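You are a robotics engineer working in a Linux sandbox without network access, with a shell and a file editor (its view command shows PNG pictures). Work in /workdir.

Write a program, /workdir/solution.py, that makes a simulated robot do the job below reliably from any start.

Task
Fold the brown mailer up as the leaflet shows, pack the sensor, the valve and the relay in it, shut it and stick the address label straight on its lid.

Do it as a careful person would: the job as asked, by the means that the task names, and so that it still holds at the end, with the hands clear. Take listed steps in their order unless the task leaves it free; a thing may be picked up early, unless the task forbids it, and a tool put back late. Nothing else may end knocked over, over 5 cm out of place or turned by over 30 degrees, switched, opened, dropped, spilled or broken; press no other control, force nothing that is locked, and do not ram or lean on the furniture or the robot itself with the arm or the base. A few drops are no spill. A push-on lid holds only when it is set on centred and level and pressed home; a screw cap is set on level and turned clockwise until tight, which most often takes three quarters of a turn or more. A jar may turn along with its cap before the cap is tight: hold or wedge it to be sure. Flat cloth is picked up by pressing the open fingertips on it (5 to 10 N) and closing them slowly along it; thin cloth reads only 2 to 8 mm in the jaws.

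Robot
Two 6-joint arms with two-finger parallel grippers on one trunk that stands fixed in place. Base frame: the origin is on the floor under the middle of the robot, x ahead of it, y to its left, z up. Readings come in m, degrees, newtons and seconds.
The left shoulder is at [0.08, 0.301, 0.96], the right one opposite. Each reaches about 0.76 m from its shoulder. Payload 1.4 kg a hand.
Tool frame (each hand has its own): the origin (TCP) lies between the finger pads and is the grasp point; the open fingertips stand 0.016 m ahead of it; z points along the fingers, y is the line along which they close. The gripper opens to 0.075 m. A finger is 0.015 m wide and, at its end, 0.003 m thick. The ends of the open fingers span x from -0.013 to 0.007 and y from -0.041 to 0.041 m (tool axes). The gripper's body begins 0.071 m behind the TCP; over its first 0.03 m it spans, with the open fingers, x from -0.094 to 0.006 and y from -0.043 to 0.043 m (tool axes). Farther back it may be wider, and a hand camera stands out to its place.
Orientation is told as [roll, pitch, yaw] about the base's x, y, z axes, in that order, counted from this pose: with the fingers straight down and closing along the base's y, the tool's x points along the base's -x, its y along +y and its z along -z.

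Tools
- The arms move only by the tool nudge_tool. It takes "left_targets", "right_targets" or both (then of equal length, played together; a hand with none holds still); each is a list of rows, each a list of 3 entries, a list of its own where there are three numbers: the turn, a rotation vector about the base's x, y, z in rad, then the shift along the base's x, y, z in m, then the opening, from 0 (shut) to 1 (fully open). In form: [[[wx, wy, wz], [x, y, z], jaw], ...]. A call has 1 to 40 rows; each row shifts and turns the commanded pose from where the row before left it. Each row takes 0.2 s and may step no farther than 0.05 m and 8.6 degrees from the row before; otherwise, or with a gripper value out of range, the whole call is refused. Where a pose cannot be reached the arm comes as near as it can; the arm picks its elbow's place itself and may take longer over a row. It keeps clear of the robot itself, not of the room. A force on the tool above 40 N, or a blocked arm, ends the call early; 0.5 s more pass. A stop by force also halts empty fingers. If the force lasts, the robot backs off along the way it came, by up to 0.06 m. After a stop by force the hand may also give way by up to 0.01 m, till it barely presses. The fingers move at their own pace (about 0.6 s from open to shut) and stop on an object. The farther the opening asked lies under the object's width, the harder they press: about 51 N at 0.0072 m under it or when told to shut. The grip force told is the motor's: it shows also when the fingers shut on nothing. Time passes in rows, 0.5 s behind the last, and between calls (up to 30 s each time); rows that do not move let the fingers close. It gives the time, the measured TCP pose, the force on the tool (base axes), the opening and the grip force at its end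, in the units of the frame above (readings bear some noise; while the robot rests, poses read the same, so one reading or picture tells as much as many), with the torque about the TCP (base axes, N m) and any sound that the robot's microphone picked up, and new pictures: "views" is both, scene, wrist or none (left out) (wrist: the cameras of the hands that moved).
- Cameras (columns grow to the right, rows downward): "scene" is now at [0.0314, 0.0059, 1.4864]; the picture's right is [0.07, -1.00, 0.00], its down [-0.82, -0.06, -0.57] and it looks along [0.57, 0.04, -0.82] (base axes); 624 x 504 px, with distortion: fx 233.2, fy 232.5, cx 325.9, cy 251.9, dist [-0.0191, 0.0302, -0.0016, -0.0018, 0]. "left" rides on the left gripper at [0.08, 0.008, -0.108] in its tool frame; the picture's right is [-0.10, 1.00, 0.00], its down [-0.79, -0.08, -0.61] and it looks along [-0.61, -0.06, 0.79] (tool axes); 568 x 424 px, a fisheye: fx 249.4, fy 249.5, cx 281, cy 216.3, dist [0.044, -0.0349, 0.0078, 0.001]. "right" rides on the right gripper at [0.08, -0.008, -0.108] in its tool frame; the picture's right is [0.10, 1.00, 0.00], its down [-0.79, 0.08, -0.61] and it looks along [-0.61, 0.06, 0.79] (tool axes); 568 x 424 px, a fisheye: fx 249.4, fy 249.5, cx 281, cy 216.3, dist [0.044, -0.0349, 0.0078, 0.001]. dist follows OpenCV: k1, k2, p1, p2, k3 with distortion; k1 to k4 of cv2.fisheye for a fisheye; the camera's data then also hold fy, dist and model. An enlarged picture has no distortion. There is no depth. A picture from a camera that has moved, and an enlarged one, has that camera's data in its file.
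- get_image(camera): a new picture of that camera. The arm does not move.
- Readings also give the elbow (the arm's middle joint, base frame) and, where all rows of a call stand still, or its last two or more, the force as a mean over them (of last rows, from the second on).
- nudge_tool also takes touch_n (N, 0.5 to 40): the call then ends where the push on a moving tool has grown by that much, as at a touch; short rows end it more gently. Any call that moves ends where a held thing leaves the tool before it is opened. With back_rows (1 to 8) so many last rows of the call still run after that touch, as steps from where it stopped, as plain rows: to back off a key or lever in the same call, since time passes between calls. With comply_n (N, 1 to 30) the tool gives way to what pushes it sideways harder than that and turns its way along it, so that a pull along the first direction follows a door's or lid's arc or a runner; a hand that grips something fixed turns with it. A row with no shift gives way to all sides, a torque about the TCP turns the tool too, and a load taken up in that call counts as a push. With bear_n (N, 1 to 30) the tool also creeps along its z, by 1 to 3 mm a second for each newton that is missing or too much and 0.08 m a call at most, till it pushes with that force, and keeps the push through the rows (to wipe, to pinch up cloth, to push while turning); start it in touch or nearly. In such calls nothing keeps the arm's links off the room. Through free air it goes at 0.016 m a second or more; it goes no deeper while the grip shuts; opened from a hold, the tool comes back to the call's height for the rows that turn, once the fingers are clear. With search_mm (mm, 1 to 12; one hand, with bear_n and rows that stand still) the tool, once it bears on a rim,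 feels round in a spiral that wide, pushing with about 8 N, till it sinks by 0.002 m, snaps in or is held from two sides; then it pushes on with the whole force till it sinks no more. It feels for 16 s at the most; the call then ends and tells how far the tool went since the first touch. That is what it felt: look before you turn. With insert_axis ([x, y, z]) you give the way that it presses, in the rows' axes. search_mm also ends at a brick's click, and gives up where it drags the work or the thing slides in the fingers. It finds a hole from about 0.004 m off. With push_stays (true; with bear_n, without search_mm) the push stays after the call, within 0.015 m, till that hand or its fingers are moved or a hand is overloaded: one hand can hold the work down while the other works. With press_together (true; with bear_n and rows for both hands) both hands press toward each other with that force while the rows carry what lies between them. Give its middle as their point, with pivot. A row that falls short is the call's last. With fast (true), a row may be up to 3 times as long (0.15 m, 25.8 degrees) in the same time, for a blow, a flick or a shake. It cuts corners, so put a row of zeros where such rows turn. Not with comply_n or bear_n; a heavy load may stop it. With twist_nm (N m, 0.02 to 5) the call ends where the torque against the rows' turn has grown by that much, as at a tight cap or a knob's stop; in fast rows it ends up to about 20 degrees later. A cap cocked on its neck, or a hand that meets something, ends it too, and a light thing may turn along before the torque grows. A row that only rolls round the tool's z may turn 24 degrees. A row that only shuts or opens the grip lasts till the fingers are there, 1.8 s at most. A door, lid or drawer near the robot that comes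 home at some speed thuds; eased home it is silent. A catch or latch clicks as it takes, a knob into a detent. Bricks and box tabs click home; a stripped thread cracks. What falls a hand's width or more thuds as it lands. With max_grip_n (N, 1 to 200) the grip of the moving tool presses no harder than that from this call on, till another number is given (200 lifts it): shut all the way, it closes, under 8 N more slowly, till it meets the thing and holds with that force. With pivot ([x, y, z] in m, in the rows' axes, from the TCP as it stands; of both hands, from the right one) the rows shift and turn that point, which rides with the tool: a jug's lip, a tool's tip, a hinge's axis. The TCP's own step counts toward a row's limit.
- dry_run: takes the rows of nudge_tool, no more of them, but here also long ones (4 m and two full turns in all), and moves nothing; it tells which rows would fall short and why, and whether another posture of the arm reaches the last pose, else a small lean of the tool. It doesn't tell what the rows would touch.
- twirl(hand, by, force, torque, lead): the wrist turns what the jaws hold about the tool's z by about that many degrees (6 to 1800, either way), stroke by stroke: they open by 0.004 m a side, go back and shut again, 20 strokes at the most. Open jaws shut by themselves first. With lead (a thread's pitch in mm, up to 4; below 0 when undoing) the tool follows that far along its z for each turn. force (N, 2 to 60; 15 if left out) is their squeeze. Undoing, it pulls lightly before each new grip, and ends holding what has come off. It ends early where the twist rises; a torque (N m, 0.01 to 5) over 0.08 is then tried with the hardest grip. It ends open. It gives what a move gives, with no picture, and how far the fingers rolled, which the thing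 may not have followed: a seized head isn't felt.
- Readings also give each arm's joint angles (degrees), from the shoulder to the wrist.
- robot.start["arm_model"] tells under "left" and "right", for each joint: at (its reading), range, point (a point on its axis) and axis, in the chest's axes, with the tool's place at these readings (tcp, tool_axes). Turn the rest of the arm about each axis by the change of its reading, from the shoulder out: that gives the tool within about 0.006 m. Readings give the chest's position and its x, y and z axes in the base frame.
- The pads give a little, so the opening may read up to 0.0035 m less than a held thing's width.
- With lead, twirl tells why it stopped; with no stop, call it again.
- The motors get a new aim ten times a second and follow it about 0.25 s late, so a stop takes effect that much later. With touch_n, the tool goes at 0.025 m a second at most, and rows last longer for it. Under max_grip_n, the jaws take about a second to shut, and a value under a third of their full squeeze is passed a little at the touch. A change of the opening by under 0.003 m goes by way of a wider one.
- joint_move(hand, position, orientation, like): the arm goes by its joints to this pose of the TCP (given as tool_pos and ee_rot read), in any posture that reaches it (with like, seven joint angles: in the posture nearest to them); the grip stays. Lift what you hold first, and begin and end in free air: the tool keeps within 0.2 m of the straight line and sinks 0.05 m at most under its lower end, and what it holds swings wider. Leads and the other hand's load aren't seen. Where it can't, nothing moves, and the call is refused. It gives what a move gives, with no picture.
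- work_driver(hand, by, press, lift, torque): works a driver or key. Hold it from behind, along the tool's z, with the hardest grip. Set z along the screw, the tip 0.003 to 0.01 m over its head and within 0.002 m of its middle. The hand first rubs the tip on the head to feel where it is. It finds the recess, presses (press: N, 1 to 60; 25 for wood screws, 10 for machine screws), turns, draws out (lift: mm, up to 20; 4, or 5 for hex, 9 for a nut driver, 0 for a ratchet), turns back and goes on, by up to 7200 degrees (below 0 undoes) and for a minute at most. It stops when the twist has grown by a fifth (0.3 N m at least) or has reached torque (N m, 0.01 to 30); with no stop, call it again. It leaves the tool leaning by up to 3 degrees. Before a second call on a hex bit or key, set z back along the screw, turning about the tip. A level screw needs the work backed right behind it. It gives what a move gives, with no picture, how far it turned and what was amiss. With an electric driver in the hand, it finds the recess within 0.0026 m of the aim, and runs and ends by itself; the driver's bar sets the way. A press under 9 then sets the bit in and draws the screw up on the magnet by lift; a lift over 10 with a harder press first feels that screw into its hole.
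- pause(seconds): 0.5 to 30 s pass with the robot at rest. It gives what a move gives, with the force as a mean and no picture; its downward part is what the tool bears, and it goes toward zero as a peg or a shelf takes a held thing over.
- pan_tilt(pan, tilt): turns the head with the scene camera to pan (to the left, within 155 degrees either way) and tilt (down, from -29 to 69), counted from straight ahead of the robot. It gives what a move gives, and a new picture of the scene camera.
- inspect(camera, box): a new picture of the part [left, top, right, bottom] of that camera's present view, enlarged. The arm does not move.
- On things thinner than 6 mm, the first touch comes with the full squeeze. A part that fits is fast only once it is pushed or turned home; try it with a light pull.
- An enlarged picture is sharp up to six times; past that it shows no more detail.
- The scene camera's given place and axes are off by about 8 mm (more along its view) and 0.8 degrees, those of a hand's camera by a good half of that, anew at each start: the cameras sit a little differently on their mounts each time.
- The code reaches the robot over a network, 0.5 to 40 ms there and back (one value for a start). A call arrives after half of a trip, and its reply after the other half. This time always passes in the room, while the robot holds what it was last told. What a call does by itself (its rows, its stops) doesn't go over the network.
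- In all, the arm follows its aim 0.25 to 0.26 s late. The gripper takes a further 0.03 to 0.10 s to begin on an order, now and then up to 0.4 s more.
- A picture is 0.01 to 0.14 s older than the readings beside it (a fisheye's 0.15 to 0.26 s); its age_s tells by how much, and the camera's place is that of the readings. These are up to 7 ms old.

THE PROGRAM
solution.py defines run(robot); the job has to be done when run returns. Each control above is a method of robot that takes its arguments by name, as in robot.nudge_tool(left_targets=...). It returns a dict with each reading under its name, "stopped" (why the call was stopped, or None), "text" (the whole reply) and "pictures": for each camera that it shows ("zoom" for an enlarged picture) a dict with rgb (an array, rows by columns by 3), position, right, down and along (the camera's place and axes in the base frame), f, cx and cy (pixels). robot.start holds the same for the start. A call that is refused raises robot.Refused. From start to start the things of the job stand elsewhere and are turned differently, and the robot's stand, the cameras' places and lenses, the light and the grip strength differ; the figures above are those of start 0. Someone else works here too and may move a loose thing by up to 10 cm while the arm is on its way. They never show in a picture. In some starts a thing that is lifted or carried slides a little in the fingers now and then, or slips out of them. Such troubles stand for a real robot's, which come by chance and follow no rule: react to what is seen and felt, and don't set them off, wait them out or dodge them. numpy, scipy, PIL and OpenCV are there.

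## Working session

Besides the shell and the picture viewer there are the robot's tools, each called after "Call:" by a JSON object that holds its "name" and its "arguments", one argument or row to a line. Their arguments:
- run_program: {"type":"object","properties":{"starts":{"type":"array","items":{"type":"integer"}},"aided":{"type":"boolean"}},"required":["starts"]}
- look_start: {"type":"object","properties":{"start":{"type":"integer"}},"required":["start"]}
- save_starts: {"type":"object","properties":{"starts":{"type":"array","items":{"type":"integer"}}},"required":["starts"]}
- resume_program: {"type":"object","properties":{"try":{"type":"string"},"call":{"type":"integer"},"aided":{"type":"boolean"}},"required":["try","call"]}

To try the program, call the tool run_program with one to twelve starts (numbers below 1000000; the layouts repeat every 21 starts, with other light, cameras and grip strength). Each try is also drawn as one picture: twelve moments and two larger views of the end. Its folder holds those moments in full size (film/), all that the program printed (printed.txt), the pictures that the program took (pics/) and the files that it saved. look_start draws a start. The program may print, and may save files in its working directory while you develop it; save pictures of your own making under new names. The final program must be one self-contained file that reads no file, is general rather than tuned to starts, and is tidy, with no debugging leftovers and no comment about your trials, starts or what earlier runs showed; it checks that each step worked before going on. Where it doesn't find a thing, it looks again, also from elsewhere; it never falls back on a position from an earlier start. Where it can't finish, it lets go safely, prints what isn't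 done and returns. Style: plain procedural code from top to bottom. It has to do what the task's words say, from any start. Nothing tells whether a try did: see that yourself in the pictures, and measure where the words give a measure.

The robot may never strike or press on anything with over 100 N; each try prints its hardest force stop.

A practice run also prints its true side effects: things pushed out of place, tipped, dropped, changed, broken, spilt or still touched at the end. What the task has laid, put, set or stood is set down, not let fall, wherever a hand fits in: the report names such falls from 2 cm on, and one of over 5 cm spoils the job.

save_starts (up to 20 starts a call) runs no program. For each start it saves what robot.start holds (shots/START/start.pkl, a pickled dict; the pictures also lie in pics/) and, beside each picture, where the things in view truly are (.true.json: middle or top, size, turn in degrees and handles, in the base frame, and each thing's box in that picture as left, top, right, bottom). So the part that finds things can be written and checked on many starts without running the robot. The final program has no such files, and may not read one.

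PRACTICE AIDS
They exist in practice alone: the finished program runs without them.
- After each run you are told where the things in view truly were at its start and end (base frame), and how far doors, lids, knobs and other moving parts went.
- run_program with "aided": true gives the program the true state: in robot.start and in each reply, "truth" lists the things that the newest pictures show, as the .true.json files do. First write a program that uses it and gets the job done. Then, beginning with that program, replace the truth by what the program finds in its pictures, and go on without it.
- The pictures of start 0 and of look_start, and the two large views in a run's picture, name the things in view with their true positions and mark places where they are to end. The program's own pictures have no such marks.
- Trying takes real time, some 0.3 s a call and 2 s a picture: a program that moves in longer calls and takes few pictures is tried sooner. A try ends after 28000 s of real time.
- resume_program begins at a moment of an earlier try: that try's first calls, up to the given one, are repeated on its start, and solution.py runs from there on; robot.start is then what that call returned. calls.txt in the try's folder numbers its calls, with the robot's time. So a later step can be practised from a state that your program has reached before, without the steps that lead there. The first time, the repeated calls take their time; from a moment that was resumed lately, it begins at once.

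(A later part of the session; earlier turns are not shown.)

```bash
cd /workdir; cat src/f_fold.py
```

```text
# ---------------------------------------------------------------- creasing the flat blank

OTHER = {'left': 'right', 'right': 'left'}
LETTER = {'left': 'L', 'right': 'R'}


def park():
    travel(**{h: [parked(h)] for h in SIDE})


def check(moved=8, **unsure):
    """Parks the hands and looks at the mailer; the keywords tell by how much its folds may differ from what was meant."""
    park()
    return look(moved=moved, unsure=unsure)


def fold(name):
    return S['folds'].get(name, 0)


def lift(height=70, **jaws):
    """Takes the load off the named hands, sets their jaws, and raises them."""
    ways = {h: shifted(S[h]['way'], force=np.zeros(3)) for h in jaws}
    move(**{h: [w] + [{**w, 'jaw': jaws[h]}] * (3 if abs(jaws[h] - S[h]['jaw']) > 3 else 0) + [shifted(w, height * Z)]
            for h, w in ways.items()})


def stretch(h, x, y):
    """How far the fingers have to slant ahead, as a tangent, for the hand to reach down to a place on the mailer."""
    return np.clip((np.linalg.norm(at(S['box'], [x, y, 0])[:2] - [60, 300 * SIDE[h]]) - 490) / 170, 0, 0.6)


def crease(h, hinge, out, closing, length, force, slant):
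    """A flap that hand h folds: a point of its hinge, the way to its free edge, the force that it takes there,
    and how the fingers slant along the hinge."""
    return dict(h=h, hinge=np.array([*hinge, CARD / 2]), out=out, closing=closing, length=length, force=force, slant=slant)


def on_flap(c, angle, inset=0, push=0, turning=0, drop=0, lean=4.5, jaw=OPEN):
    """The way that puts the outer finger's pad under a flap at an angle, pushing toward its hinge and round it."""
    out = c['out']
    along, normal = out * cos(angle) + Z * sin(angle), Z * cos(angle) - out * sin(angle)
    place = c['hinge'] + (c['length'] - inset) * along - CARD / 2 * normal - drop * Z
    slant = c['slant'] * (1 + 0.75 * np.clip((angle - 10) / 50, 0, 1))
    sign = out @ c['closing']
    return aim(place, -out * sin(lean) - Z * cos(lean) + slant, sign * (out * cos(lean) - Z * sin(lean)),
               [min(5, 30 * np.linalg.norm(slant)), sign * jaw / 2, 16], turning * normal - push * along, jaw=jaw)


def pin(h, x, y, lean, ahead=0, force=16):
    """The way of shut fingers that hold the card down."""
    return aim([x, y, CARD + 1], [SIDE[h] * sin(lean), ahead, -cos(lean)], -X, force=-force * Z, jaw=0)


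def idle(w, up=0, **more):
    """The same way without its force, and higher."""
    return shifted(w, up * Z, np.zeros(3), **more)


def pinned(h, hold, ways, step=8):
    """Moves hand h, while the other one holds the card down and leans against its push."""
    leaning = [{**hold, 'force': hold['force'] + w['force'] * [-0.7, -0.7, 0]} for w in ways]
    return move(step=step, **{h: ways, OTHER[h]: leaning})


def set_down(h, w, hold, jaw=0, height=80):
    """Brings hand h close over its way w, and the other one to its hold, which it comes to with that opening."""
    g = OTHER[h]
    travel(**{h: [idle(w, height, jaw=w['jaw']), idle(w, 25)], g: [idle(hold, height, jaw=jaw), idle(hold, 30)]})
    before = S['box']
    look(h)
    w, hold = ({**v, 'pose': S['box'] @ inv(before) @ v['pose']} for v in (w, hold))
    move(step=6, **{h: [idle(w, 8)], g: [idle(hold)] + [idle(hold, jaw=0)] * (3 if jaw else 0) + [hold]})
    settle(h, close=1.2)
    return hold


def catch_edge(c, hold, top, push):
    """Lifts a flat flap by the friction of one pad on its edge, far enough for it to stay off the table."""
    h, force = c['h'], c['force']
    for attempt in range(4):
        start = on_flap(c, 0, -6)
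        pinned(h, hold, [start, shifted(start, force=-5 * Z), on_flap(c, 0, -6, 1, -3), on_flap(c, 0, 0, 3, -3),
                         on_flap(c, 0, 0, push, -5)], 4)
        debug('in', miss(h))
        rise = np.degrees(np.array([0, 4.5, 14, 28]) / c['length'])
        for angle, share in zip(rise, (-0.55, 0.17, 0.45, 0.72)):
            pinned(h, hold, [on_flap(c, angle, 0, push, share * force)], 5)
        pinned(h, hold, [on_flap(c, (rise[-1] + top) / 2, 0, push, force), on_flap(c, top, 0, push, force)], 7)
        caught = -miss(h) @ c['out'] < 22
        debug('catch', caught, miss(h))
        pinned(h, hold, [on_flap(c, top), on_flap(c, 0.7 * top, -6), on_flap(c, 0.3 * top, -10)], 12)
        if caught:
            return
    raise Failed('the edge of a flap slips off the finger')


def swept(c, angle, effort=1, jaw=24):
    """The way of the finger that takes a flap round: under its edge at first, then on its outer face."""
    t = np.clip((angle - 45) / 40, 0, 1)
    drop = min(12, c['length'] * sin(min(angle, 90)) - 1.5) * (1 - t)
    return on_flap(c, angle, 13 * t, effort * (3.5 - 2.8 * t), effort * c['force'] * (1 + 0.15 * t), drop, 18,
                   OPEN + t * (jaw - OPEN))


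def sweep(c, rest, top):
    """The ways that take a flap from where it rests to an angle."""
    under = swept(c, rest, 0)
    ways = [shifted(under, 10 * c['out'], jaw=under['jaw']), shifted(under, force=-2.5 * c['out'])]
    ways += [swept(c, a) for a in np.linspace(rest + 12, min(top, 168), int((top - rest) / 13))]
    return ways + [on_flap(c, 172, 10, -0.5 * c['force'], 4 + 2.5 * c['force'], 0, 18, 24)] * (top == 180)


def let_go(c, top, bottom):
    return [swept(c, a, 0) for a in range(top, bottom - 1, -15)]


def crease_back_ear(h):
    s = SIDE[h]
    ear = crease(h, (-90 * s, 85), -s * X, -X, 54, 2.6, 0.7 * stretch(h, -50 * s, 85) * Y)
    rest = fold('back_ear' + LETTER[h])
    hold = set_down(h, on_flap(ear, 0, -6) if rest < 9 else sweep(ear, rest, 180)[0],
                    pin(OTHER[h], 38 * s, 85, 17, max(0.45, stretch(OTHER[h], 35 * s, 90)), 14))
    if rest < 9:
        catch_edge(ear, hold, 45, 7)
    pinned(h, hold, sweep(ear, max(rest, 12), 180), 9)
    pinned(h, hold, let_go(ear, 160, 70), 14)
    lift(**{h: S[h]['jaw'], OTHER[h]: 0})
    S['folds']['back_ear' + LETTER[h]] = 90


def wall_frame(wall, angle):
    """The mailer's axes, turned along with the front or the back wall."""
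    t = 1 if wall == 'back' else -1
    return S['box'] @ turn(t * X, angle, np.array([0, 59 * t, CARD / 2]))


def start_front_crease():
    """Pins the front wall and tilts the rest of the blank up by an ear: the wall then stays off the table."""
    grasp, hold = aim([-90, 85, 25], stretch('left', -75, 95) * Y - Z, -X), pin('right', 35, -73, 12)
    travel(left=[idle(grasp, 70, jaw=40)], right=[idle(hold, 90, jaw=0), idle(hold, 20)])
    move(step=10, left=[grasp], right=[idle(hold), hold])
    move(rest=2, left=[{**grasp, 'jaw': 0}])
    debug('pinch', gap('left'), miss('left'))
    require(gap('left') > 0.8, 'the fingers have missed the ear')

    def tilted(angle, force):
        T = wall_frame('front', -angle) @ inv(S['box'])
        return {**grasp, 'pose': T @ grasp['pose'], 'force': T[:3, 2] * force}

    move(step=12, left=[tilted(a, min(3.2, a / 4)) for a in (12, 24, 38)])
    debug('tilted', miss('left'))
    move(step=15, left=[tilted(24, 0), tilted(12, 0), tilted(6, 0), tilted(0, -1)],
         right=[shifted(hold, force=-8 * Z), idle(hold), idle(hold, 10), idle(hold, 25)])
    lift(left=40, right=0)
    S['folds']['front'] = 12


def crease_front():
    wall = crease('left', (-38, -59), -Y, Y, 65, 4.5, 0.4 * X)
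    rest = fold('front')
    hold = set_down('left', sweep(wall, rest, 180)[0], pin('right', 15, -18, 50))
    if rest < 35:
        pinned('left', hold, sweep(wall, rest, 90) + let_go(wall, 80, 35))
    far = pin('right', 22, 30, 50)
    move(step=10, right=[idle(hold), idle(hold, 15), idle(far, 15), idle(far), far])
    pinned('left', far, sweep(wall, max(rest, 40), 180))
    debug('178', miss('left'))
    pinned('left', far, let_go(wall, 165, 60), 12)
    lift(left=S['left']['jaw'], right=0)
    S['folds'].update(front=86, front_earL=-39, front_earR=-39)


def crease_front_ear(h):
    """Pushes a front ear round till it lies on the wall, which the other hand holds."""
    s = SIDE[h]

    def behind(angle, force):
        along, normal = -s * X * cos(angle) + Y * sin(angle), s * X * sin(angle) + Y * cos(angle)
        return aim([-90 * s, -60, 38] + 40 * along - 7 * normal, [0.3 * s, 0.02, -1] + 0.3 * normal, -X, force=force * normal, jaw=0)

    rest = int(fold('front_ear' + LETTER[h]))
    hold = aim([55 * s, -61, 40], [-0.45 * s, 0, -1], -s * Y, force=-12 * Z, jaw=0)
    hold = set_down(h, behind(rest - 30, 0), hold, jaw=40)
    pinned(h, hold, [behind(rest - 30, 0), behind(rest, 1)] + [behind(a, 3) for a in range(rest + 20, 165, 15)] + [behind(175, 6)], 9)
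    debug('ear', miss(h))
    pinned(h, hold, [behind(a, 0) for a in range(160, 59, -20)], 14)
    lift(**{h: 0, OTHER[h]: 30})
    S['folds']['front_ear' + LETTER[h]] = 90


# ---------------------------------------------------------------- rolling the side walls

def rolling(h, angle, effort=1):
    """The way of the finger that takes a side flap up (to 90) and its inner wall over and down (to 270).

    The other finger comes down behind the outer wall.
    """
    out = -SIDE[h] * X

    def toward(a):
        return out * cos(a) + Z * sin(a)

    rise, over = min(angle, 90), max(angle - 90, 0)
    place = (93 * out + CARD / 2 * Z + 65.5 * toward(rise) + 6.5 * toward(rise + over / 2) + 44 * toward(angle)
             - np.interp(angle, [18, 35, 55], [14, 8, 2.5]) * toward(angle + 90) + 22 * Y)
    lean = np.interp(angle, [55, 90, 150, 180, 225, 245], [50, 32, 30, 22, 6, -6])
    jaw = np.interp(angle, [85, 135, 180, 200, 225, 250, 270], [0, 60, 58, 50, 40, 24, 12])
    force = (np.interp(angle, [85, 105, 200, 240], [2, 4.5, 4.5, 2]) * toward(angle + 90)
             - np.interp(angle, [30, 90, 130, 170], [0.5, 2, 1, 0]) * toward(angle))
    force = force if angle < 190 else force * Z
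    return aim(place, -out * sin(lean) - Z * cos(lean) + np.interp(angle, [20, 70], [0.4, 0.9]) * Y,
               SIDE[h] * (out * cos(lean) - Z * sin(lean)),
               [0, -SIDE[h] * (jaw / 2 + np.interp(angle, [150, 210], [2.5, 0])), 16], effort * force, jaw=jaw)


def crease_side(h):
    """Gets a pad under a side flap while the other hand lifts the mailer by its front wall, and creases the flap.

    Returns the way of that other hand, which still holds the wall.
    """
    s, g = SIDE[h], OTHER[h]

    def under(angle, force):
        along, normal = -s * X * cos(angle) + Z * sin(angle), s * X * sin(angle) + Z * cos(angle)
        lean, jaw = np.interp(angle, [40, 90], [50, 30]), np.interp(angle, [45, 85], [OPEN, 45])
        return aim([-93 * s, -15, 0] + 131 * along, [s * sin(lean), np.interp(angle, [15, 60], [0.15, 0.5]), -cos(lean)], -X,
                   [0, s * jaw / 2, -8], force * (normal - 0.25 * along), jaw=jaw)

    beside = shifted(under(14, 0), -34 * s * X, jaw=OPEN)
    hold = set_down(h, beside, aim([42 * s, -61, 38], [-0.7 * s, 0, -1], -s * Y, force=-2 * Z, jaw=0), jaw=36)
    move(step=14, **{h: [beside, under(14, 0)], g: [idle(hold, 56)] * 2})
    hold = shifted(hold, force=-14 * Z)
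    move(step=10, **{h: [under(14, 0.5), under(14, 1.2), under(14, 1.4)], g: [idle(hold, 25), idle(hold), hold]})
    debug('down')
    pinned(h, hold, [under(a, 2) for a in range(22, 93, 10)], 12)
    debug('up', miss(h))
    pinned(h, hold, [under(a, 0) for a in (80, 60, 45, 30)] + [shifted(under(30, 0), [-75 * s, 0, 20])], 20)
    S['folds']['outer' + LETTER[h]] = 42
    return hold


def on_back_ear(h, angle, lean, force=(0, 0, 0)):
    """The way that pinches a back ear while its wall stands at an angle."""
    place = at(inv(S['box']) @ wall_frame('back', angle), [-90 * SIDE[h], 95, 27])
    return aim(place, [0, sin(lean), -cos(lean)], -X, force=force, jaw=0)


def raise_back(h):
    """Stands the back wall up by its ear, in several goes, and returns the way that holds it so."""
    g = OTHER[h]
    hold = pin(g, 35 * SIDE[h], -12, 18, 0.5)
    rest = fold('back')
    travel(**{h: [idle(on_back_ear(h, rest, 12), 80, jaw=36)], g: [idle(hold, 150, jaw=0), idle(hold, 40)]})
    move(step=12, **{g: [idle(hold), shifted(hold, force=-9 * Z)]})
    for _ in range(8):
        lean = next(a for a in range(-2, 40, 2) if margin(h, idle(on_back_ear(h, rest, a), 15)['pose']) > 3)
        grasp = on_back_ear(h, rest, lean)
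        move(step=14, **{h: [idle(grasp, 12, jaw=36), idle(grasp)]})
        settle(h, close=2, tries=2)
        move(rest=2, **{h: [grasp]})
        require(gap(h) > 0.8, 'the fingers have missed the ear')
        spin = min(56 - lean, 87 - rest)
        ways = [on_back_ear(h, rest + a, lean + a, -6 * Z) for a in np.linspace(0, spin, 6)]
        move(step=11, **{h: ways})
        rep(h, 'raised')
        S['folds']['back'] = rest + spin
        look(moved=4, unsure={'back': 5}, needed=False)
        lean += spin
        if lean + 87 - S['folds']['back'] < 58:
            break
        move(step=15, **{h: [idle(w) for w in ways[-2:1:-1]] + [idle(ways[2], jaw=36)] * 2})
        rest = 0.56 * S['folds']['back'] - 11
    lift(140, **{g: 0})
    travel(**{g: [parked(g)]})
    for _ in range(4):
        lean += 87 - S['folds']['back']
        S['folds']['back'] = 87
        held = on_back_ear(h, 87, lean, -10 * Z)
        move(step=8, **{h: [held]})
        look(moved=4, unsure={'back': 4}, needed=False)
        if abs(S['folds']['back'] - 87) < 2:
            return held
    raise Failed('the back wall does not stand up')


def roll_side(h, hold):
    """Stands a creased side flap up, turns its inner wall over and down, and squeezes it till the tabs click."""
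    beside = shifted(rolling(h, 28, 0), -25 * SIDE[h] * X, jaw=0)
    travel(**{h: [shifted(beside, [-20 * SIDE[h], 0, 90], jaw=0), beside]})
    pinned(h, hold, [rolling(h, 28, 0)] + [rolling(h, a, np.clip((a - 40) / 45, 0.1, 1)) for a in range(36, 91, 9)], 12)
    debug('up', miss(h))
    pinned(h, hold, [rolling(h, a) for a in range(105, 181, 15)], 10)
    debug('level', miss(h))
    pinned(h, hold, [rolling(h, a) for a in range(195, 241, 15)], 8)
    debug('down', miss(h), gap(h)); peek('down')
    pinned(h, hold, [rolling(h, a) for a in (250, 260, 270)], 6)
    clicked = seat_tabs(h)
    lift(90, **{h: 36})
    lift(90, **{OTHER[h]: 36})
    S['folds'].update({name + LETTER[h]: 90 for name in ('outer', 'top', 'inner')})
    return clicked


def seat_tabs(h):
    """Squeezes a rolled wall, then slides down it till the palm presses its tabs home; tells whether they clicked."""
    def astride(z, inward, force=0, jaw=0):
        w = aim([-89.5 * SIDE[h], 25, z], [-SIDE[h] * sin(inward), 1, -cos(inward)],
                [-cos(inward), 0, SIDE[h] * sin(inward)], force=-force * Z, jaw=jaw)
        return {**w, 'point': np.array([7, 0, -55.0])}

    said = ''
    for inward in (4, 10, 10):
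        if said:
            move(step=10, **{h: [astride(22, inward, jaw=28)] * 2})
        said += move(step=6, rest=4, **{h: [astride(26, inward)]})
        rep(h, 'squeezed'); debug('')
        if gap(h) < 11:
            said += move(step=6, rest=1, options=dict(max_grip_n=8), **{h: [astride(26, -2)]})
            said += move(step=6, rest=2, **{h: [astride(14, -2, 8), astride(14, -2, 20)]})
            rep(h, 'pressed'); debug('')
        move(step=10, options=dict(max_grip_n=200), **{h: [astride(20, -2, jaw=gap(h) + 4)]})
        if 'click' in said:
            return True
    return False


def press_side(h):
    """Presses a rolled wall down from above; tells whether its tabs clicked."""
    top = aim([-87.5 * SIDE[h], -5, 69], 0.35 * Y - Z, SIDE[h] * Y, jaw=0)
    above = shifted(top, [-30 * SIDE[h], -30, 70], jaw=0)
    travel(**{h: [above, shifted(top, 12 * Z)]})
    settle(h, close=1)
    said = move(step=6, rest=2, **{h: [shifted(top, force=-3 * Z), shifted(top, force=-20 * Z)]})
    move(step=15, **{h: [idle(top), idle(top, 15), above]})
    return 'click' in said
```

```bash
cd /workdir; cat src/g_parts.py
```

```text
# ---------------------------------------------------------------- the table

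def cell(p):
    """The row and column of places in a picture from above."""
    return tuple(np.moveaxis(np.clip((np.asarray(p)[..., :2] - (100, -700)) / 3, 0, (266, 466)).round().astype(int), -1, 0))


def blank_outline(pose):
    return at(pose, np.vstack([points[0][::3] for points, _ in RIMS.values()]))


def spots(places, radius):
    """A picture from above of all that is near some places."""
    free = np.ones((267, 467), np.uint8)
    free[cell(places)] = 0
    return 3 * cv2.distanceTransform(free, cv2.DIST_L2, 5) < radius


def find_table():
    """The table's front and left edge: the first straight borders outward from the blank."""
    log = np.log(from_above(S['view'], scene_camera(S['view']), S['view']['rgb'][..., 0].astype(np.float32)) + 6)
    log = np.ma.array(log, mask=spots(blank_outline(S['box']), 65))
    row, column = cell(at(S['box'], [0, 50, 0]))

    def border(strip):
        step = strip[2:] - strip[:-2]
        step = abs(np.ma.median(step, 1).filled(0)) * (step.count(1) > 70)
        return 3 * np.argmax(np.r_[step, 1] > 0.1)

    S['front'] = 100 + 3 * (row + 30) - border(log[row + 30::-1, max(column - 130, 0):column + 150])
    first = cell([S['front'] + 30, 0])[0]
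    S['edge'] = -700 + 3 * column + border(log[first:first + 150, column:].T)


def on_table(place, inside):
    return S['front'] + inside < place[0] < S['front'] + 680 and S['edge'] - 1000 + inside < place[1] < S['edge'] - inside


def map_room(parts):
    """How far each place is from the things on the table that are neither the blank nor a part."""
    log = np.log(from_above(S['view'], scene_camera(S['view']), S['view']['rgb'].astype(np.float32).mean(2)) + 6)
    busy = abs(cv2.GaussianBlur(log, (0, 0), 1) - cv2.GaussianBlur(log, (0, 0), 2.5)) > 0.05
    x, y = np.mgrid[100:900:3, -700:700:3]
    busy &= (x > S['front'] + 20) & (y < S['edge'] - 20) & (y > S['edge'] - 970)
    floor = np.mgrid[-230:231:6, -124:300:6].reshape(2, -1).T
    floor = np.c_[floor, 0 * floor[:, 0]][FLAT[floor[:, 1] + 150, floor[:, 0] + 250] > 0]
    busy &= ~spots(at(S['box'], floor), 20) & ~spots([p[:3, 3] for p in parts], 70)
    S['room'] = np.minimum(3 * cv2.distanceTransform((~busy).astype(np.uint8), cv2.DIST_L2, 5), 200).round()


# ---------------------------------------------------------------- finding the parts
# A part's own axes: the origin is on the table under the place to grip, x runs along it.

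# The height of each part, its width, and its patches from above: colour, middle, length and width.
PARTS = {'valve': (18, 27, [('dark', 28, 28, 26), ('pale', -14, 56, 27)] + [('dark', x, 8, 8) for x in (-30, -14, 2)]),
         'relay': (21, 28, [('orange', -2.5, 30, 28), ('dark', 15, 5, 28)]),
         'sensor': (17, 42, [('blue', 0, 50, 42), ('pale', 0, 37, 22)])}


def colours(pic):
    """How blue, orange, dark and pale each pixel is, from 0 to 1, beside the table round it."""
    log = np.log(cv2.GaussianBlur(pic['rgb'].astype(np.float32), (0, 0), 0.6) + 6)
    grey = (abs(pic['warm']) < 0.1) & (pic['valid'] > 0)
    grey &= log[..., 1] > np.percentile(log[..., 1][grey], 70) - 0.35
    small = cv2.resize(np.dstack([log[..., 1] * grey, grey]).astype(np.float32), None, fx=0.125, fy=0.125, interpolation=cv2.INTER_AREA)
    total, share = np.moveaxis(cv2.resize(cv2.GaussianBlur(small, (0, 0), 4), grey.shape[::-1]), -1, 0)
    light = log[..., 1] - (total + 0.01 * np.median(log[..., 1][grey])) / (share + 0.01)
    redder = log[..., 0] - log[..., 1]
    redder = (redder - np.median(redder[grey])) * pic['valid']
    plain = np.interp(abs(pic['warm']), [0.25, 0.4], [1, 0]) * pic['valid']
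    maps = dict(blue=np.interp(pic['warm'], [-0.6, -0.35], [1, 0]) * pic['valid'],
                orange=np.interp(redder, [0.24, 0.31], [0, 1]),
                dark=np.interp(light, [-0.8, -0.5], [1, 0]) * plain, pale=np.interp(light, [-0.2, 0.05], [0, 1]) * plain)
    return {k: m.astype(np.float32) for k, m in maps.items()}


def part_picture(name, yaw, foot):
    """The colours of a part as they show on the plane of its top, where its foot appears shifted; 1.5 mm a pixel."""
    patches = PARTS[name][2]
    picture = np.zeros((81, 81), np.uint8)
    for drop, shown in ((foot, [i for i, p in enumerate(patches) if p[3] > 25]), (0, range(len(patches)))):
        for i in shown:
            _, x, length, width = patches[i]
            top = at(turn(Z, yaw), [(x + a * length / 2, b * width / 2, 0) for a in (1, -1) for b in (1, -1)])[:, :2]
            hull = cv2.convexHull(((np.vstack([top, top + drop])[:, ::-1] / 1.5 + 40) * 8).astype(np.int32))
            cv2.fillConvexPoly(picture, hull, 0 if np.any(drop) and patches[i][0] == 'pale' else i + 1, shift=3)
    return {k: np.isin(picture, [i + 1 for i, p in enumerate(patches) if p[0] == k]).astype(np.float32) for k, *_ in patches}


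def without_fingers(h):
    """A picture of a hand's camera, in which the open fingers do not count."""
    pic = picture(h)
    finger = np.vstack([FINGER_EDGE, [(7, 52, -24), (7, 67, -46), (7, 67, -62), (7, 40, -62), (-96, 40, -62), (-72, 67, -46)]])
    for points in (finger, finger * [1, -1, 1], [(x, y, z) for x in (-96, 7) for y in (-50, 0, 50) for z in (-62, -110)]):
        hull = cv2.convexHull(project(pic, at(inv(S[h]['mount']), points)).astype(np.int32))
        cv2.fillConvexPoly(pic['valid'], hull, 0)
    pic['valid'] = cv2.erode(pic['valid'], np.ones((9, 9), np.uint8))
    return pic


def see_part(name, pic, camera, least, near=None):
    """The pose of a part in a picture, where it fits at least so well; or None."""
    height, _, patches = PARTS[name]
    maps = colours(pic)
    _, _, boxes, middles = cv2.connectedComponentsWithStats((from_above(pic, camera, maps[patches[0][0]], height) > 0.5).astype(np.uint8))
    places = [np.array([100 + 3 * i, -700 + 3 * j]) for (*_, area), (j, i) in zip(boxes, middles) if 20 < area < 500]
    if near is not None:
        places = [p for p in places + [near[:2, 3]] if np.linalg.norm(p - near[:2, 3]) < 130]
    found = [(least, None)]
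    for place in [np.r_[p, TABLE + height] for p in places if on_table(p, 20)]:
        x, y = np.mgrid[-105:106:1.5, -105:106:1.5]
        px = project(pic, at(inv(camera), place + np.stack([x, y, 0 * x], -1)))
        seen = {k: sample(m, px) for k, m in maps.items()}
        foot = (camera[:2, 3] - place[:2]) * height / (camera[2, 3] - TABLE)

        def fit(yaw):
            score = 0
            for k, shape in part_picture(name, yaw, foot).items():
                weight, rim = (0.4, 0) if k == 'pale' else (1, 4)
                shape = shape - 0.6 * (cv2.dilate(shape, np.ones((2 * rim + 1, 2 * rim + 1))) - shape)
                worth = np.sqrt(shape.clip(0).sum())
                score = score + np.dstack([cv2.matchTemplate(seen[k], shape, cv2.TM_CCORR) / worth, np.full((61, 61), worth)]) * weight
            _, best, _, (j, i) = cv2.minMaxLoc(score[..., 0] / score[..., 1])
            return best, place[0] + 1.5 * (i - 30), place[1] + 1.5 * (j - 30), yaw

        rough = max(fit(yaw) for yaw in range(0, 360, 15))[3]
        best, x, y, yaw = max(fit(rough + d) for d in range(-9, 10, 3))
        debug('part', name, round(best, 2), round(x), round(y), yaw)
        found.append((best, flat_pose(x, y, yaw)))
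    return max(found, key=lambda f: f[0])[1]


def find_parts(*names):
    """Finds parts with the scene camera: on the left first, then all over the table with the arms aside."""
    missing = list(names)
    for least in (0.55, 0.42):
        for x, y, half in ((480, 270, 340), (480, 330, 300), (450, 0, 250), (480, -300, 320), (680, 150, 300)):
            pic = enlarged([x, y, TABLE], half)
            for name in list(missing):
                part = see_part(name, pic, scene_camera(pic), least)
                if part is not None:
                    S['parts'][name] = part
                    missing.remove(name)
            if not missing:
                return
            travel(**{h: [aside(h)] for h in SIDE})
    raise Failed('the %s is not to be seen' % missing[0])


# ---------------------------------------------------------------- carrying the parts

HAND = np.array([(x, y, z) for x in (-96, -45, 7) for y in (-48, 48) for z in (-62, -84)] + [(0, -42, 16), (0, 42, 16)]
                + [(x, 0, -120) for x in (50, 80, 105)] + [(x, y, z) for x in (-80, -10) for y in (-35, 35) for z in (-140, -200, -260)])
SLOTS = {'valve': (-49, 19), 'relay': (49, -19), 'sensor': (0, 0)}  # where each lies in the box, and how the hand leans there


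def gripping(pose, slant, up=0, **more):
    """The way of fingers that have a part between them; they slant along its x axis."""
    return aim([0, 0, 11.5 + up], [sin(slant), 0, -cos(slant)], Y, [0, 0, 8], frame=pose, **more)


def unhindered(h, ways):
    """Whether a hand passes these ways clear of the standing box, the feeder, the leaflet and what stands beside the table."""
    path = [ways[0]] + [w for a, b in zip(ways, ways[1:]) for w in between(h, a, {**b, 'free': True}, 45)]
    points = np.vstack([at(w['pose'], HAND) for w in path])
    x, y, z = at(inv(S['box']), points).T
    near_box = (abs(x) < 105) & (abs(y) < 72) & (z < 85) | (abs(x) < 150) & (y > 50) & (y < 110) & (z < 260)
    crowded = (S['room'][cell(points)] < 6) & (z < np.where(points[:, 0] > S['front'] + 480, 300, 90))
    beside = (points[:, 1] > S['edge'] + 20) & (points[:, 0] > S['front'] + 160) & (z < 260)
    return all(leeway(h, w['pose']) > 4 for w in ways) and not np.any(crowded | beside | near_box & (S['folds'].get('back', 0) > 45))


def route_to(goal, slant):
    """The ways that take a held part over its place; into the box they lead over the left wall."""
    if goal[2, 3] < TABLE + 1:
        return [gripping(goal, slant, 60)]
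    level = S['box'] @ flat_pose(0, 0, 90, 0)
    return [gripping(S['box'] @ flat_pose(-215, -10, 90, 0), slant, 90), gripping(level @ shift(0, -at(inv(S['box']), goal[:3, 3])[0], 0), slant, 90)]


def plan_grip(name, goal):
    """The hand, the part's pose as the jaws will turn it, and the slant, with which it can go to a goal; or None."""
    boxed = goal[2, 3] > TABLE + 1
    options = [(abs(skew) + abs(slant - (35 if boxed else 15)) / 2 + 25 * (spin % 180 > 0) + 60 * (h == 'right'), h, spin + skew, slant)
               for h in (['left'] if boxed else SIDE) for spin in range(0, 360, 90 if name == 'relay' and not boxed else 180)
               for skew in (0, 12, -12, 24, -24) for slant in (range(30, 46, 5) if boxed else range(0, 61, 10))]
    for _, h, spin, slant in sorted(options):
        part = S['parts'][name] @ turn(Z, spin)
        ways = [ready(h), gripping(part, slant, 60), gripping(part, slant), gripping(part, slant, 60)] + route_to(goal, slant)[:1]
        if unhindered(h, ways + [gripping(goal, slant)] * (not boxed)):
            return h, part, slant


def drag_part(name, goal):
    """Drags a part that cannot be gripped toward a goal, with shut fingers on its top."""
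    place = S['parts'][name][:3, 3]
    toward = unit((goal[:3, 3] - place) * [1, 1, 0])
    length = np.clip(np.linalg.norm(goal[:2, 3] - place[:2]), 40, 100)
    radial = np.degrees(np.arctan2(place[1] - 300, place[0] - 60))
    for slant, swing in ((slant, swing) for swing in (0, -25, 25, -50, 50) for slant in (30, 45, 60)):
        ways = [aim(place + along * toward + (PARTS[name][0] + up) * Z, sin(slant) * at(turn(Z, radial + swing), X) - cos(slant) * Z,
                    at(turn(Z, radial + swing), Y), [6, 0, 16], force * (0.5 * toward - Z), np.eye(4), jaw=0)
                for along, up, force in ((50, 80, 0), (0, 20, 0), (0, 0, 0), (0, 0, 4), (length, 0, 4), (length, 0, 0), (length + 10, 60, 0))]
        if unhindered('left', [ready('left')] + ways):
            travel(left=[ready('left')] + ways[:2])
            move(step=10, left=ways[2:])
            travel(left=[ready('left')])
            return
    raise Failed('the %s is out of reach' % name)


def come_over(name, goal):
    """Brings a hand over a part and follows the part if it has moved; returns the grip, or None where there is none."""
    for _ in range(3):
        plan = plan_grip(name, goal)
        if plan is None:
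            return None
        h, part, slant = plan
        debug('carry', name, h, slant, round(heading(part)))
        travel(**{h: [ready(h), gripping(part, slant, 60, jaw=OPEN)]})
        seen = see_part(name, without_fingers(h), hand_camera(h), 0.35, part)
        debug('seen', None if seen is None else ((inv(S['parts'][name]) @ seen)[:2, 3], round(wrap(heading(seen) - heading(S['parts'][name]), 180))))
        if seen is not None and np.linalg.norm((seen - part)[:2, 3]) < 15 and abs(wrap(heading(seen) - heading(S['parts'][name]), 180)) < 15:
            return h, shift(*(seen - part)[:2, 3], 0) @ part, slant
        travel(**{h: [ready(h), parked(h)]})
        find_parts(name)
    plan = plan_grip(name, goal)
    if plan is not None:
        travel(**{plan[0]: [ready(plan[0]), gripping(*plan[1:], 60, jaw=OPEN)]})
    return plan


def lower(h, goal, slant):
    """Lowers a held part onto its place, and tries a little to each side where it lands on something."""
    for aside in (0, 7, -7):
        place = goal @ shift(0, aside, 0)
        move(step=12, **{h: [gripping(place, slant, 30)]})
        settle(h, close=3, tries=2)
        move(step=6, **{h: [gripping(place, slant), gripping(place, slant, force=-Z)]})
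        rep(h, 'down')
        if miss(h)[2] < 8:
            break
    move(rest=2, **{h: [gripping(place, slant, jaw=gap(h) + 8)]})
    S['carried'] = None
    move(step=12, **{h: [gripping(place, slant, 25)]})


def carry(name, goal):
    """Picks a part up and sets it down at a goal; tells whether it got there."""
    plan = come_over(name, goal)
    if plan is None:
        return False
    h, part, slant = plan
    width = PARTS[name][1]
    move(step=12, **{h: [gripping(part, slant, 30, jaw=width + 30), gripping(part, slant)]})
    move(rest=3, **{h: [gripping(part, slant, jaw=0)]})
    S['carried'] = plan
    rep(h, 'grip')
    move(step=15, **{h: [gripping(part, slant, 60)]})
    route = route_to(goal, slant)
    for passed, w in enumerate(route + [None]):
        if gap(h) < 10:
            S['carried'] = None
            travel(**{h: [S[h]['way']] + route[:passed][::-1] + [ready(h)]})
            return False
        if w:
            travel(**{h: [w]})
    lower(h, goal, slant)
    move(step=15, **{h: route[-1:]})
    travel(**{h: route[::-1] + [ready(h)]})
    return True


def free_place(name, taken):
    """A pose near the left arm, away from the places that are taken."""
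    others = [p[:3, 3] for other, p in S['parts'].items() if other != name]
    x, y = np.mgrid[100:900:3, -700:700:3]
    free = ~taken & (S['room'] > 70) & (x > S['front'] + 60) & (y < S['edge'] - 55) & (np.hypot(x - 60, y - 300) < 620)
    for p in others:
        free &= np.hypot((x - p[0]) / 105, (y - p[1]) / 85) > 1
    if not free.any():
        raise Failed('there is no room for the %s' % name)
    best = np.argmin(np.where(free, np.hypot(x - 520, y - 330), 1e9))
    return flat_pose(x.flat[best], y.flat[best], 0)


def put_aside(name, taken):
    """Sets a part down near the left arm, or drags it closer where there is no grip for that."""
    goal = free_place(name, taken)
    if plan_grip(name, goal) is None:
        drag_part(name, goal)
    else:
        carry(name, goal)


def clear_away(taken):
    """Takes the parts off the places that the blank and the hands need."""
    for _ in range(10):
        name = next((name for name, part in S['parts'].items() if taken[cell(part[:3, 3])]), None)
        if name is None:
            return
        put_aside(name, cv2.dilate(taken.astype(np.uint8), np.ones((7, 7))) > 0)
        park()
        find_parts(*PARTS)
    raise Failed('the parts cannot be cleared away')


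def in_box(part):
    x, y, _ = at(inv(S['box']), part[:3, 3])
    return abs(x) < 85 and abs(y) < 58


def pack(name):
    """Lays a part in its place in the box."""
    x, lean = SLOTS[name]
    for _ in range(6):
        find_parts(name)
        if in_box(S['parts'][name]):
            return
        goal = S['box'] @ flat_pose(x, 2, 90, CARD + abs(lean) / 5) @ turn(X, lean, 11.5 * Z)
        if plan_grip(name, goal) is None:
            put_aside(name, spots(area(S['box'], 170, -130, 400), 60))
            done = False
        else:
            done = carry(name, goal)
        check(5, lid=4)
        pic = enlarged(at(S['box'], [0, 0, 20]), 200)
        part = see_part(name, pic, scene_camera(pic), 0.3, goal)
        debug('packed', name, done, None if part is None else (at(inv(S['box']), part[:3, 3])[:2], round(heading(inv(S['box']) @ part))), parts_truth())
        if done and part is not None and in_box(part):
            S['parts'][name] = part
            return
    raise Failed('the %s cannot be packed' % name)


# ---------------------------------------------------------------- bringing the blank into place

MIDDLE = shift(0, 35, 0)  # the point round which it is turned


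def area(pose, half, near, far):
    """Points all over an oblong before the mailer's pose."""
    return at(pose, [(x, y, 0) for x in np.linspace(-half, half, half // 6) for y in np.linspace(near, far, (far - near) // 12)])


def crowding(points, wanted):
    return np.sum((wanted - S['room'][cell(points)]).clip(0) ** 2) / wanted ** 2


def work_pose():
    """Where the blank can be folded with room for the hands, and with the fewest parts in the way."""
    def cost(pose):
        x, y = pose[:2, 3]
        hands = np.vstack([area(pose, 320, -55, 85), area(pose, 190, -85, 200)])
        return 30 * crowding(hands, 10) + 10 * crowding(blank_outline(pose), 10) + abs(y) + 3 * max(y + 400 - S['edge'], 0) - x

    return min((flat_pose(max(x, S['front'] + 78), y, -90) for x in (383, 389, 395) for y in range(-100, 141, 10)), key=cost)


def swept_by(route):
    """The points that the blank's outline passes on a route of (x, y, yaw) of its middle."""
    stations = np.vstack([np.linspace(a, b, 10) for a, b in zip(route, route[1:])])
    outline = blank_outline(inv(MIDDLE))[::2, :2] @ [1, 1j]
    points = outline * np.exp(1j * np.radians(stations[:, 2:])) + (stations[:, :2] @ [1, 1j])[:, None]
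    return np.stack([points.real, points.imag], -1).reshape(-1, 2)


def station(pose):
    return np.array([*(pose @ MIDDLE)[:2, 3], heading(pose)])


def plan_route(goal):
    """The route to a pose that keeps the blank off the feeder and the leaflet, straight or by way of a place to turn."""
    a, b = station(S['box']), station(goal)
    short = wrap(b[2] - a[2])
    routes = []
    for spin in [short] + [short - 360 * np.sign(short)] * bool(abs(short) > 100):
        end = np.r_[b[:2], a[2] + spin]
        routes += [np.array([a, end])] + [np.array([a] + [(x, y, a[2] + t * spin) for t in turns] + [end])
                                         for x in range(int(b[0]) - 30, int(b[0]) + 60, 30) for y in range(-120, 151, 30)
                                         for turns in ([0], [0.5], [1], [0, 1])]
    return min(routes, key=lambda r: crowding(swept_by(r), 18) / (len(r) - 1) + len(r) + abs(np.diff(r, axis=0)).sum() / 100)


def slide(goal):
    """Drags the blank toward (x, y, yaw) with the shut fingers of both hands, turning it by 50 degrees at the most."""
    start = station(S['box'])
    spin = wrap(goal[2] - start[2])
    path = np.r_[goal[:2] - start[:2], spin] / (abs(spin) // 50 + 1)

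    def pressing(h, t, down, drag=0):
        s = SIDE[h]
        places = [at(flat_pose(*(start + u * path)[:2], (u - 0.5) * path[2]), [0, 100 * s, CARD + 1]) for u in (t, t + 0.01)]
        radial = (places[0] - [60, 300 * s, 0]) * [1, 1, 0]
        fingers = unit(radial) * np.clip((np.linalg.norm(radial) - 420) / 250, 0, 0.8) - Z
        return aim(places[0], fingers, at(turn(Z, (t - 0.5) * path[2]), Y), frame=np.eye(4), jaw=0,
                   force=down * (drag * unit(places[1] - places[0]) - Z))

    travel(**{h: [shifted(pressing(h, 0, 0), 90 * Z, jaw=0), shifted(pressing(h, 0, 0), 20 * Z)] for h in SIDE})
    move(step=8, **{h: [pressing(h, 0, 0), pressing(h, 0, 7)] for h in SIDE})
    move(step=15, rest=1, **{h: [pressing(h, t, 7, 0.55) for t in np.linspace(0, 1, 6)] for h in SIDE})
    lift(left=0, right=0)
    S['box'] = flat_pose(*(start + path)) @ inv(MIDDLE)
    park()
    look(moved=25, half=330)


def slide_to(stop, slack):
    for _ in range(7):
        off = stop - station(S['box'])
        if max(np.linalg.norm(off[:2]) / 12, abs(wrap(off[2])) / 3.5) < slack:
            return
        slide(stop)
    raise Failed('the blank does not slide into place')


def place_blank():
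    """Clears the parts away and slides the blank to where it is to be folded."""
    goal = S['place'] = work_pose()
    route = plan_route(goal)
    debug('route', route)
    later = S['later'] = shutting_pose(goal)
    hands = np.vstack([area(goal, 285, -45, 20), area(goal, 170, -130, 125), area(later, 165, -130, 400), blank_outline(goal)])
    clear_away(spots(swept_by(route), 55) | spots(hands, 50))
    for stop in route[1:-1]:
        slide_to(stop, 2)
    slide_to(route[-1], 1)


def shutting_pose(pose):
    """Where the box is packed and shut."""
    x = max(418, S['front'] + 72)
    y = min(range(-100, 141, 10), key=lambda y: 30 * crowding(area(flat_pose(x, y, -90), 125, -85, 85), 10) + abs(y - np.interp(pose[1, 3], [20, 60], [-30, 10])))
    return flat_pose(x, y, -90)


def drag_box(goal):
    """Takes the box to a pose by its front wall."""
    for _ in range(3):
        if np.linalg.norm((goal - S['box'])[:2, 3]) < 10 and abs(wrap(heading(goal) - heading(S['box']))) < 2.5:
            return
        h = 'left' if S['box'][1, 3] > 60 else 'right'
        hold = on_front_wall(h, 0)
        travel(**{h: [idle(hold, 90, jaw=36), idle(hold, 45)]})
        move(step=12, **{h: [hold] + [{**hold, 'jaw': 0}] * 4})
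        pull = 0.6 * unit((goal - S['box'])[:3, 3])
        S['box'] = goal
        move(step=10, rest=1, **{h: [{**on_front_wall(h, 0), 'force': pull}]})
        lift(90, **{h: 36})
        park()
        look(moved=8, unsure={'lid': 4})


def on_front_wall(h, down):
    return aim([-30 * SIDE[h], -61, 42], [0.45 * SIDE[h], 0, -1], SIDE[h] * Y, force=-down * Z)
```

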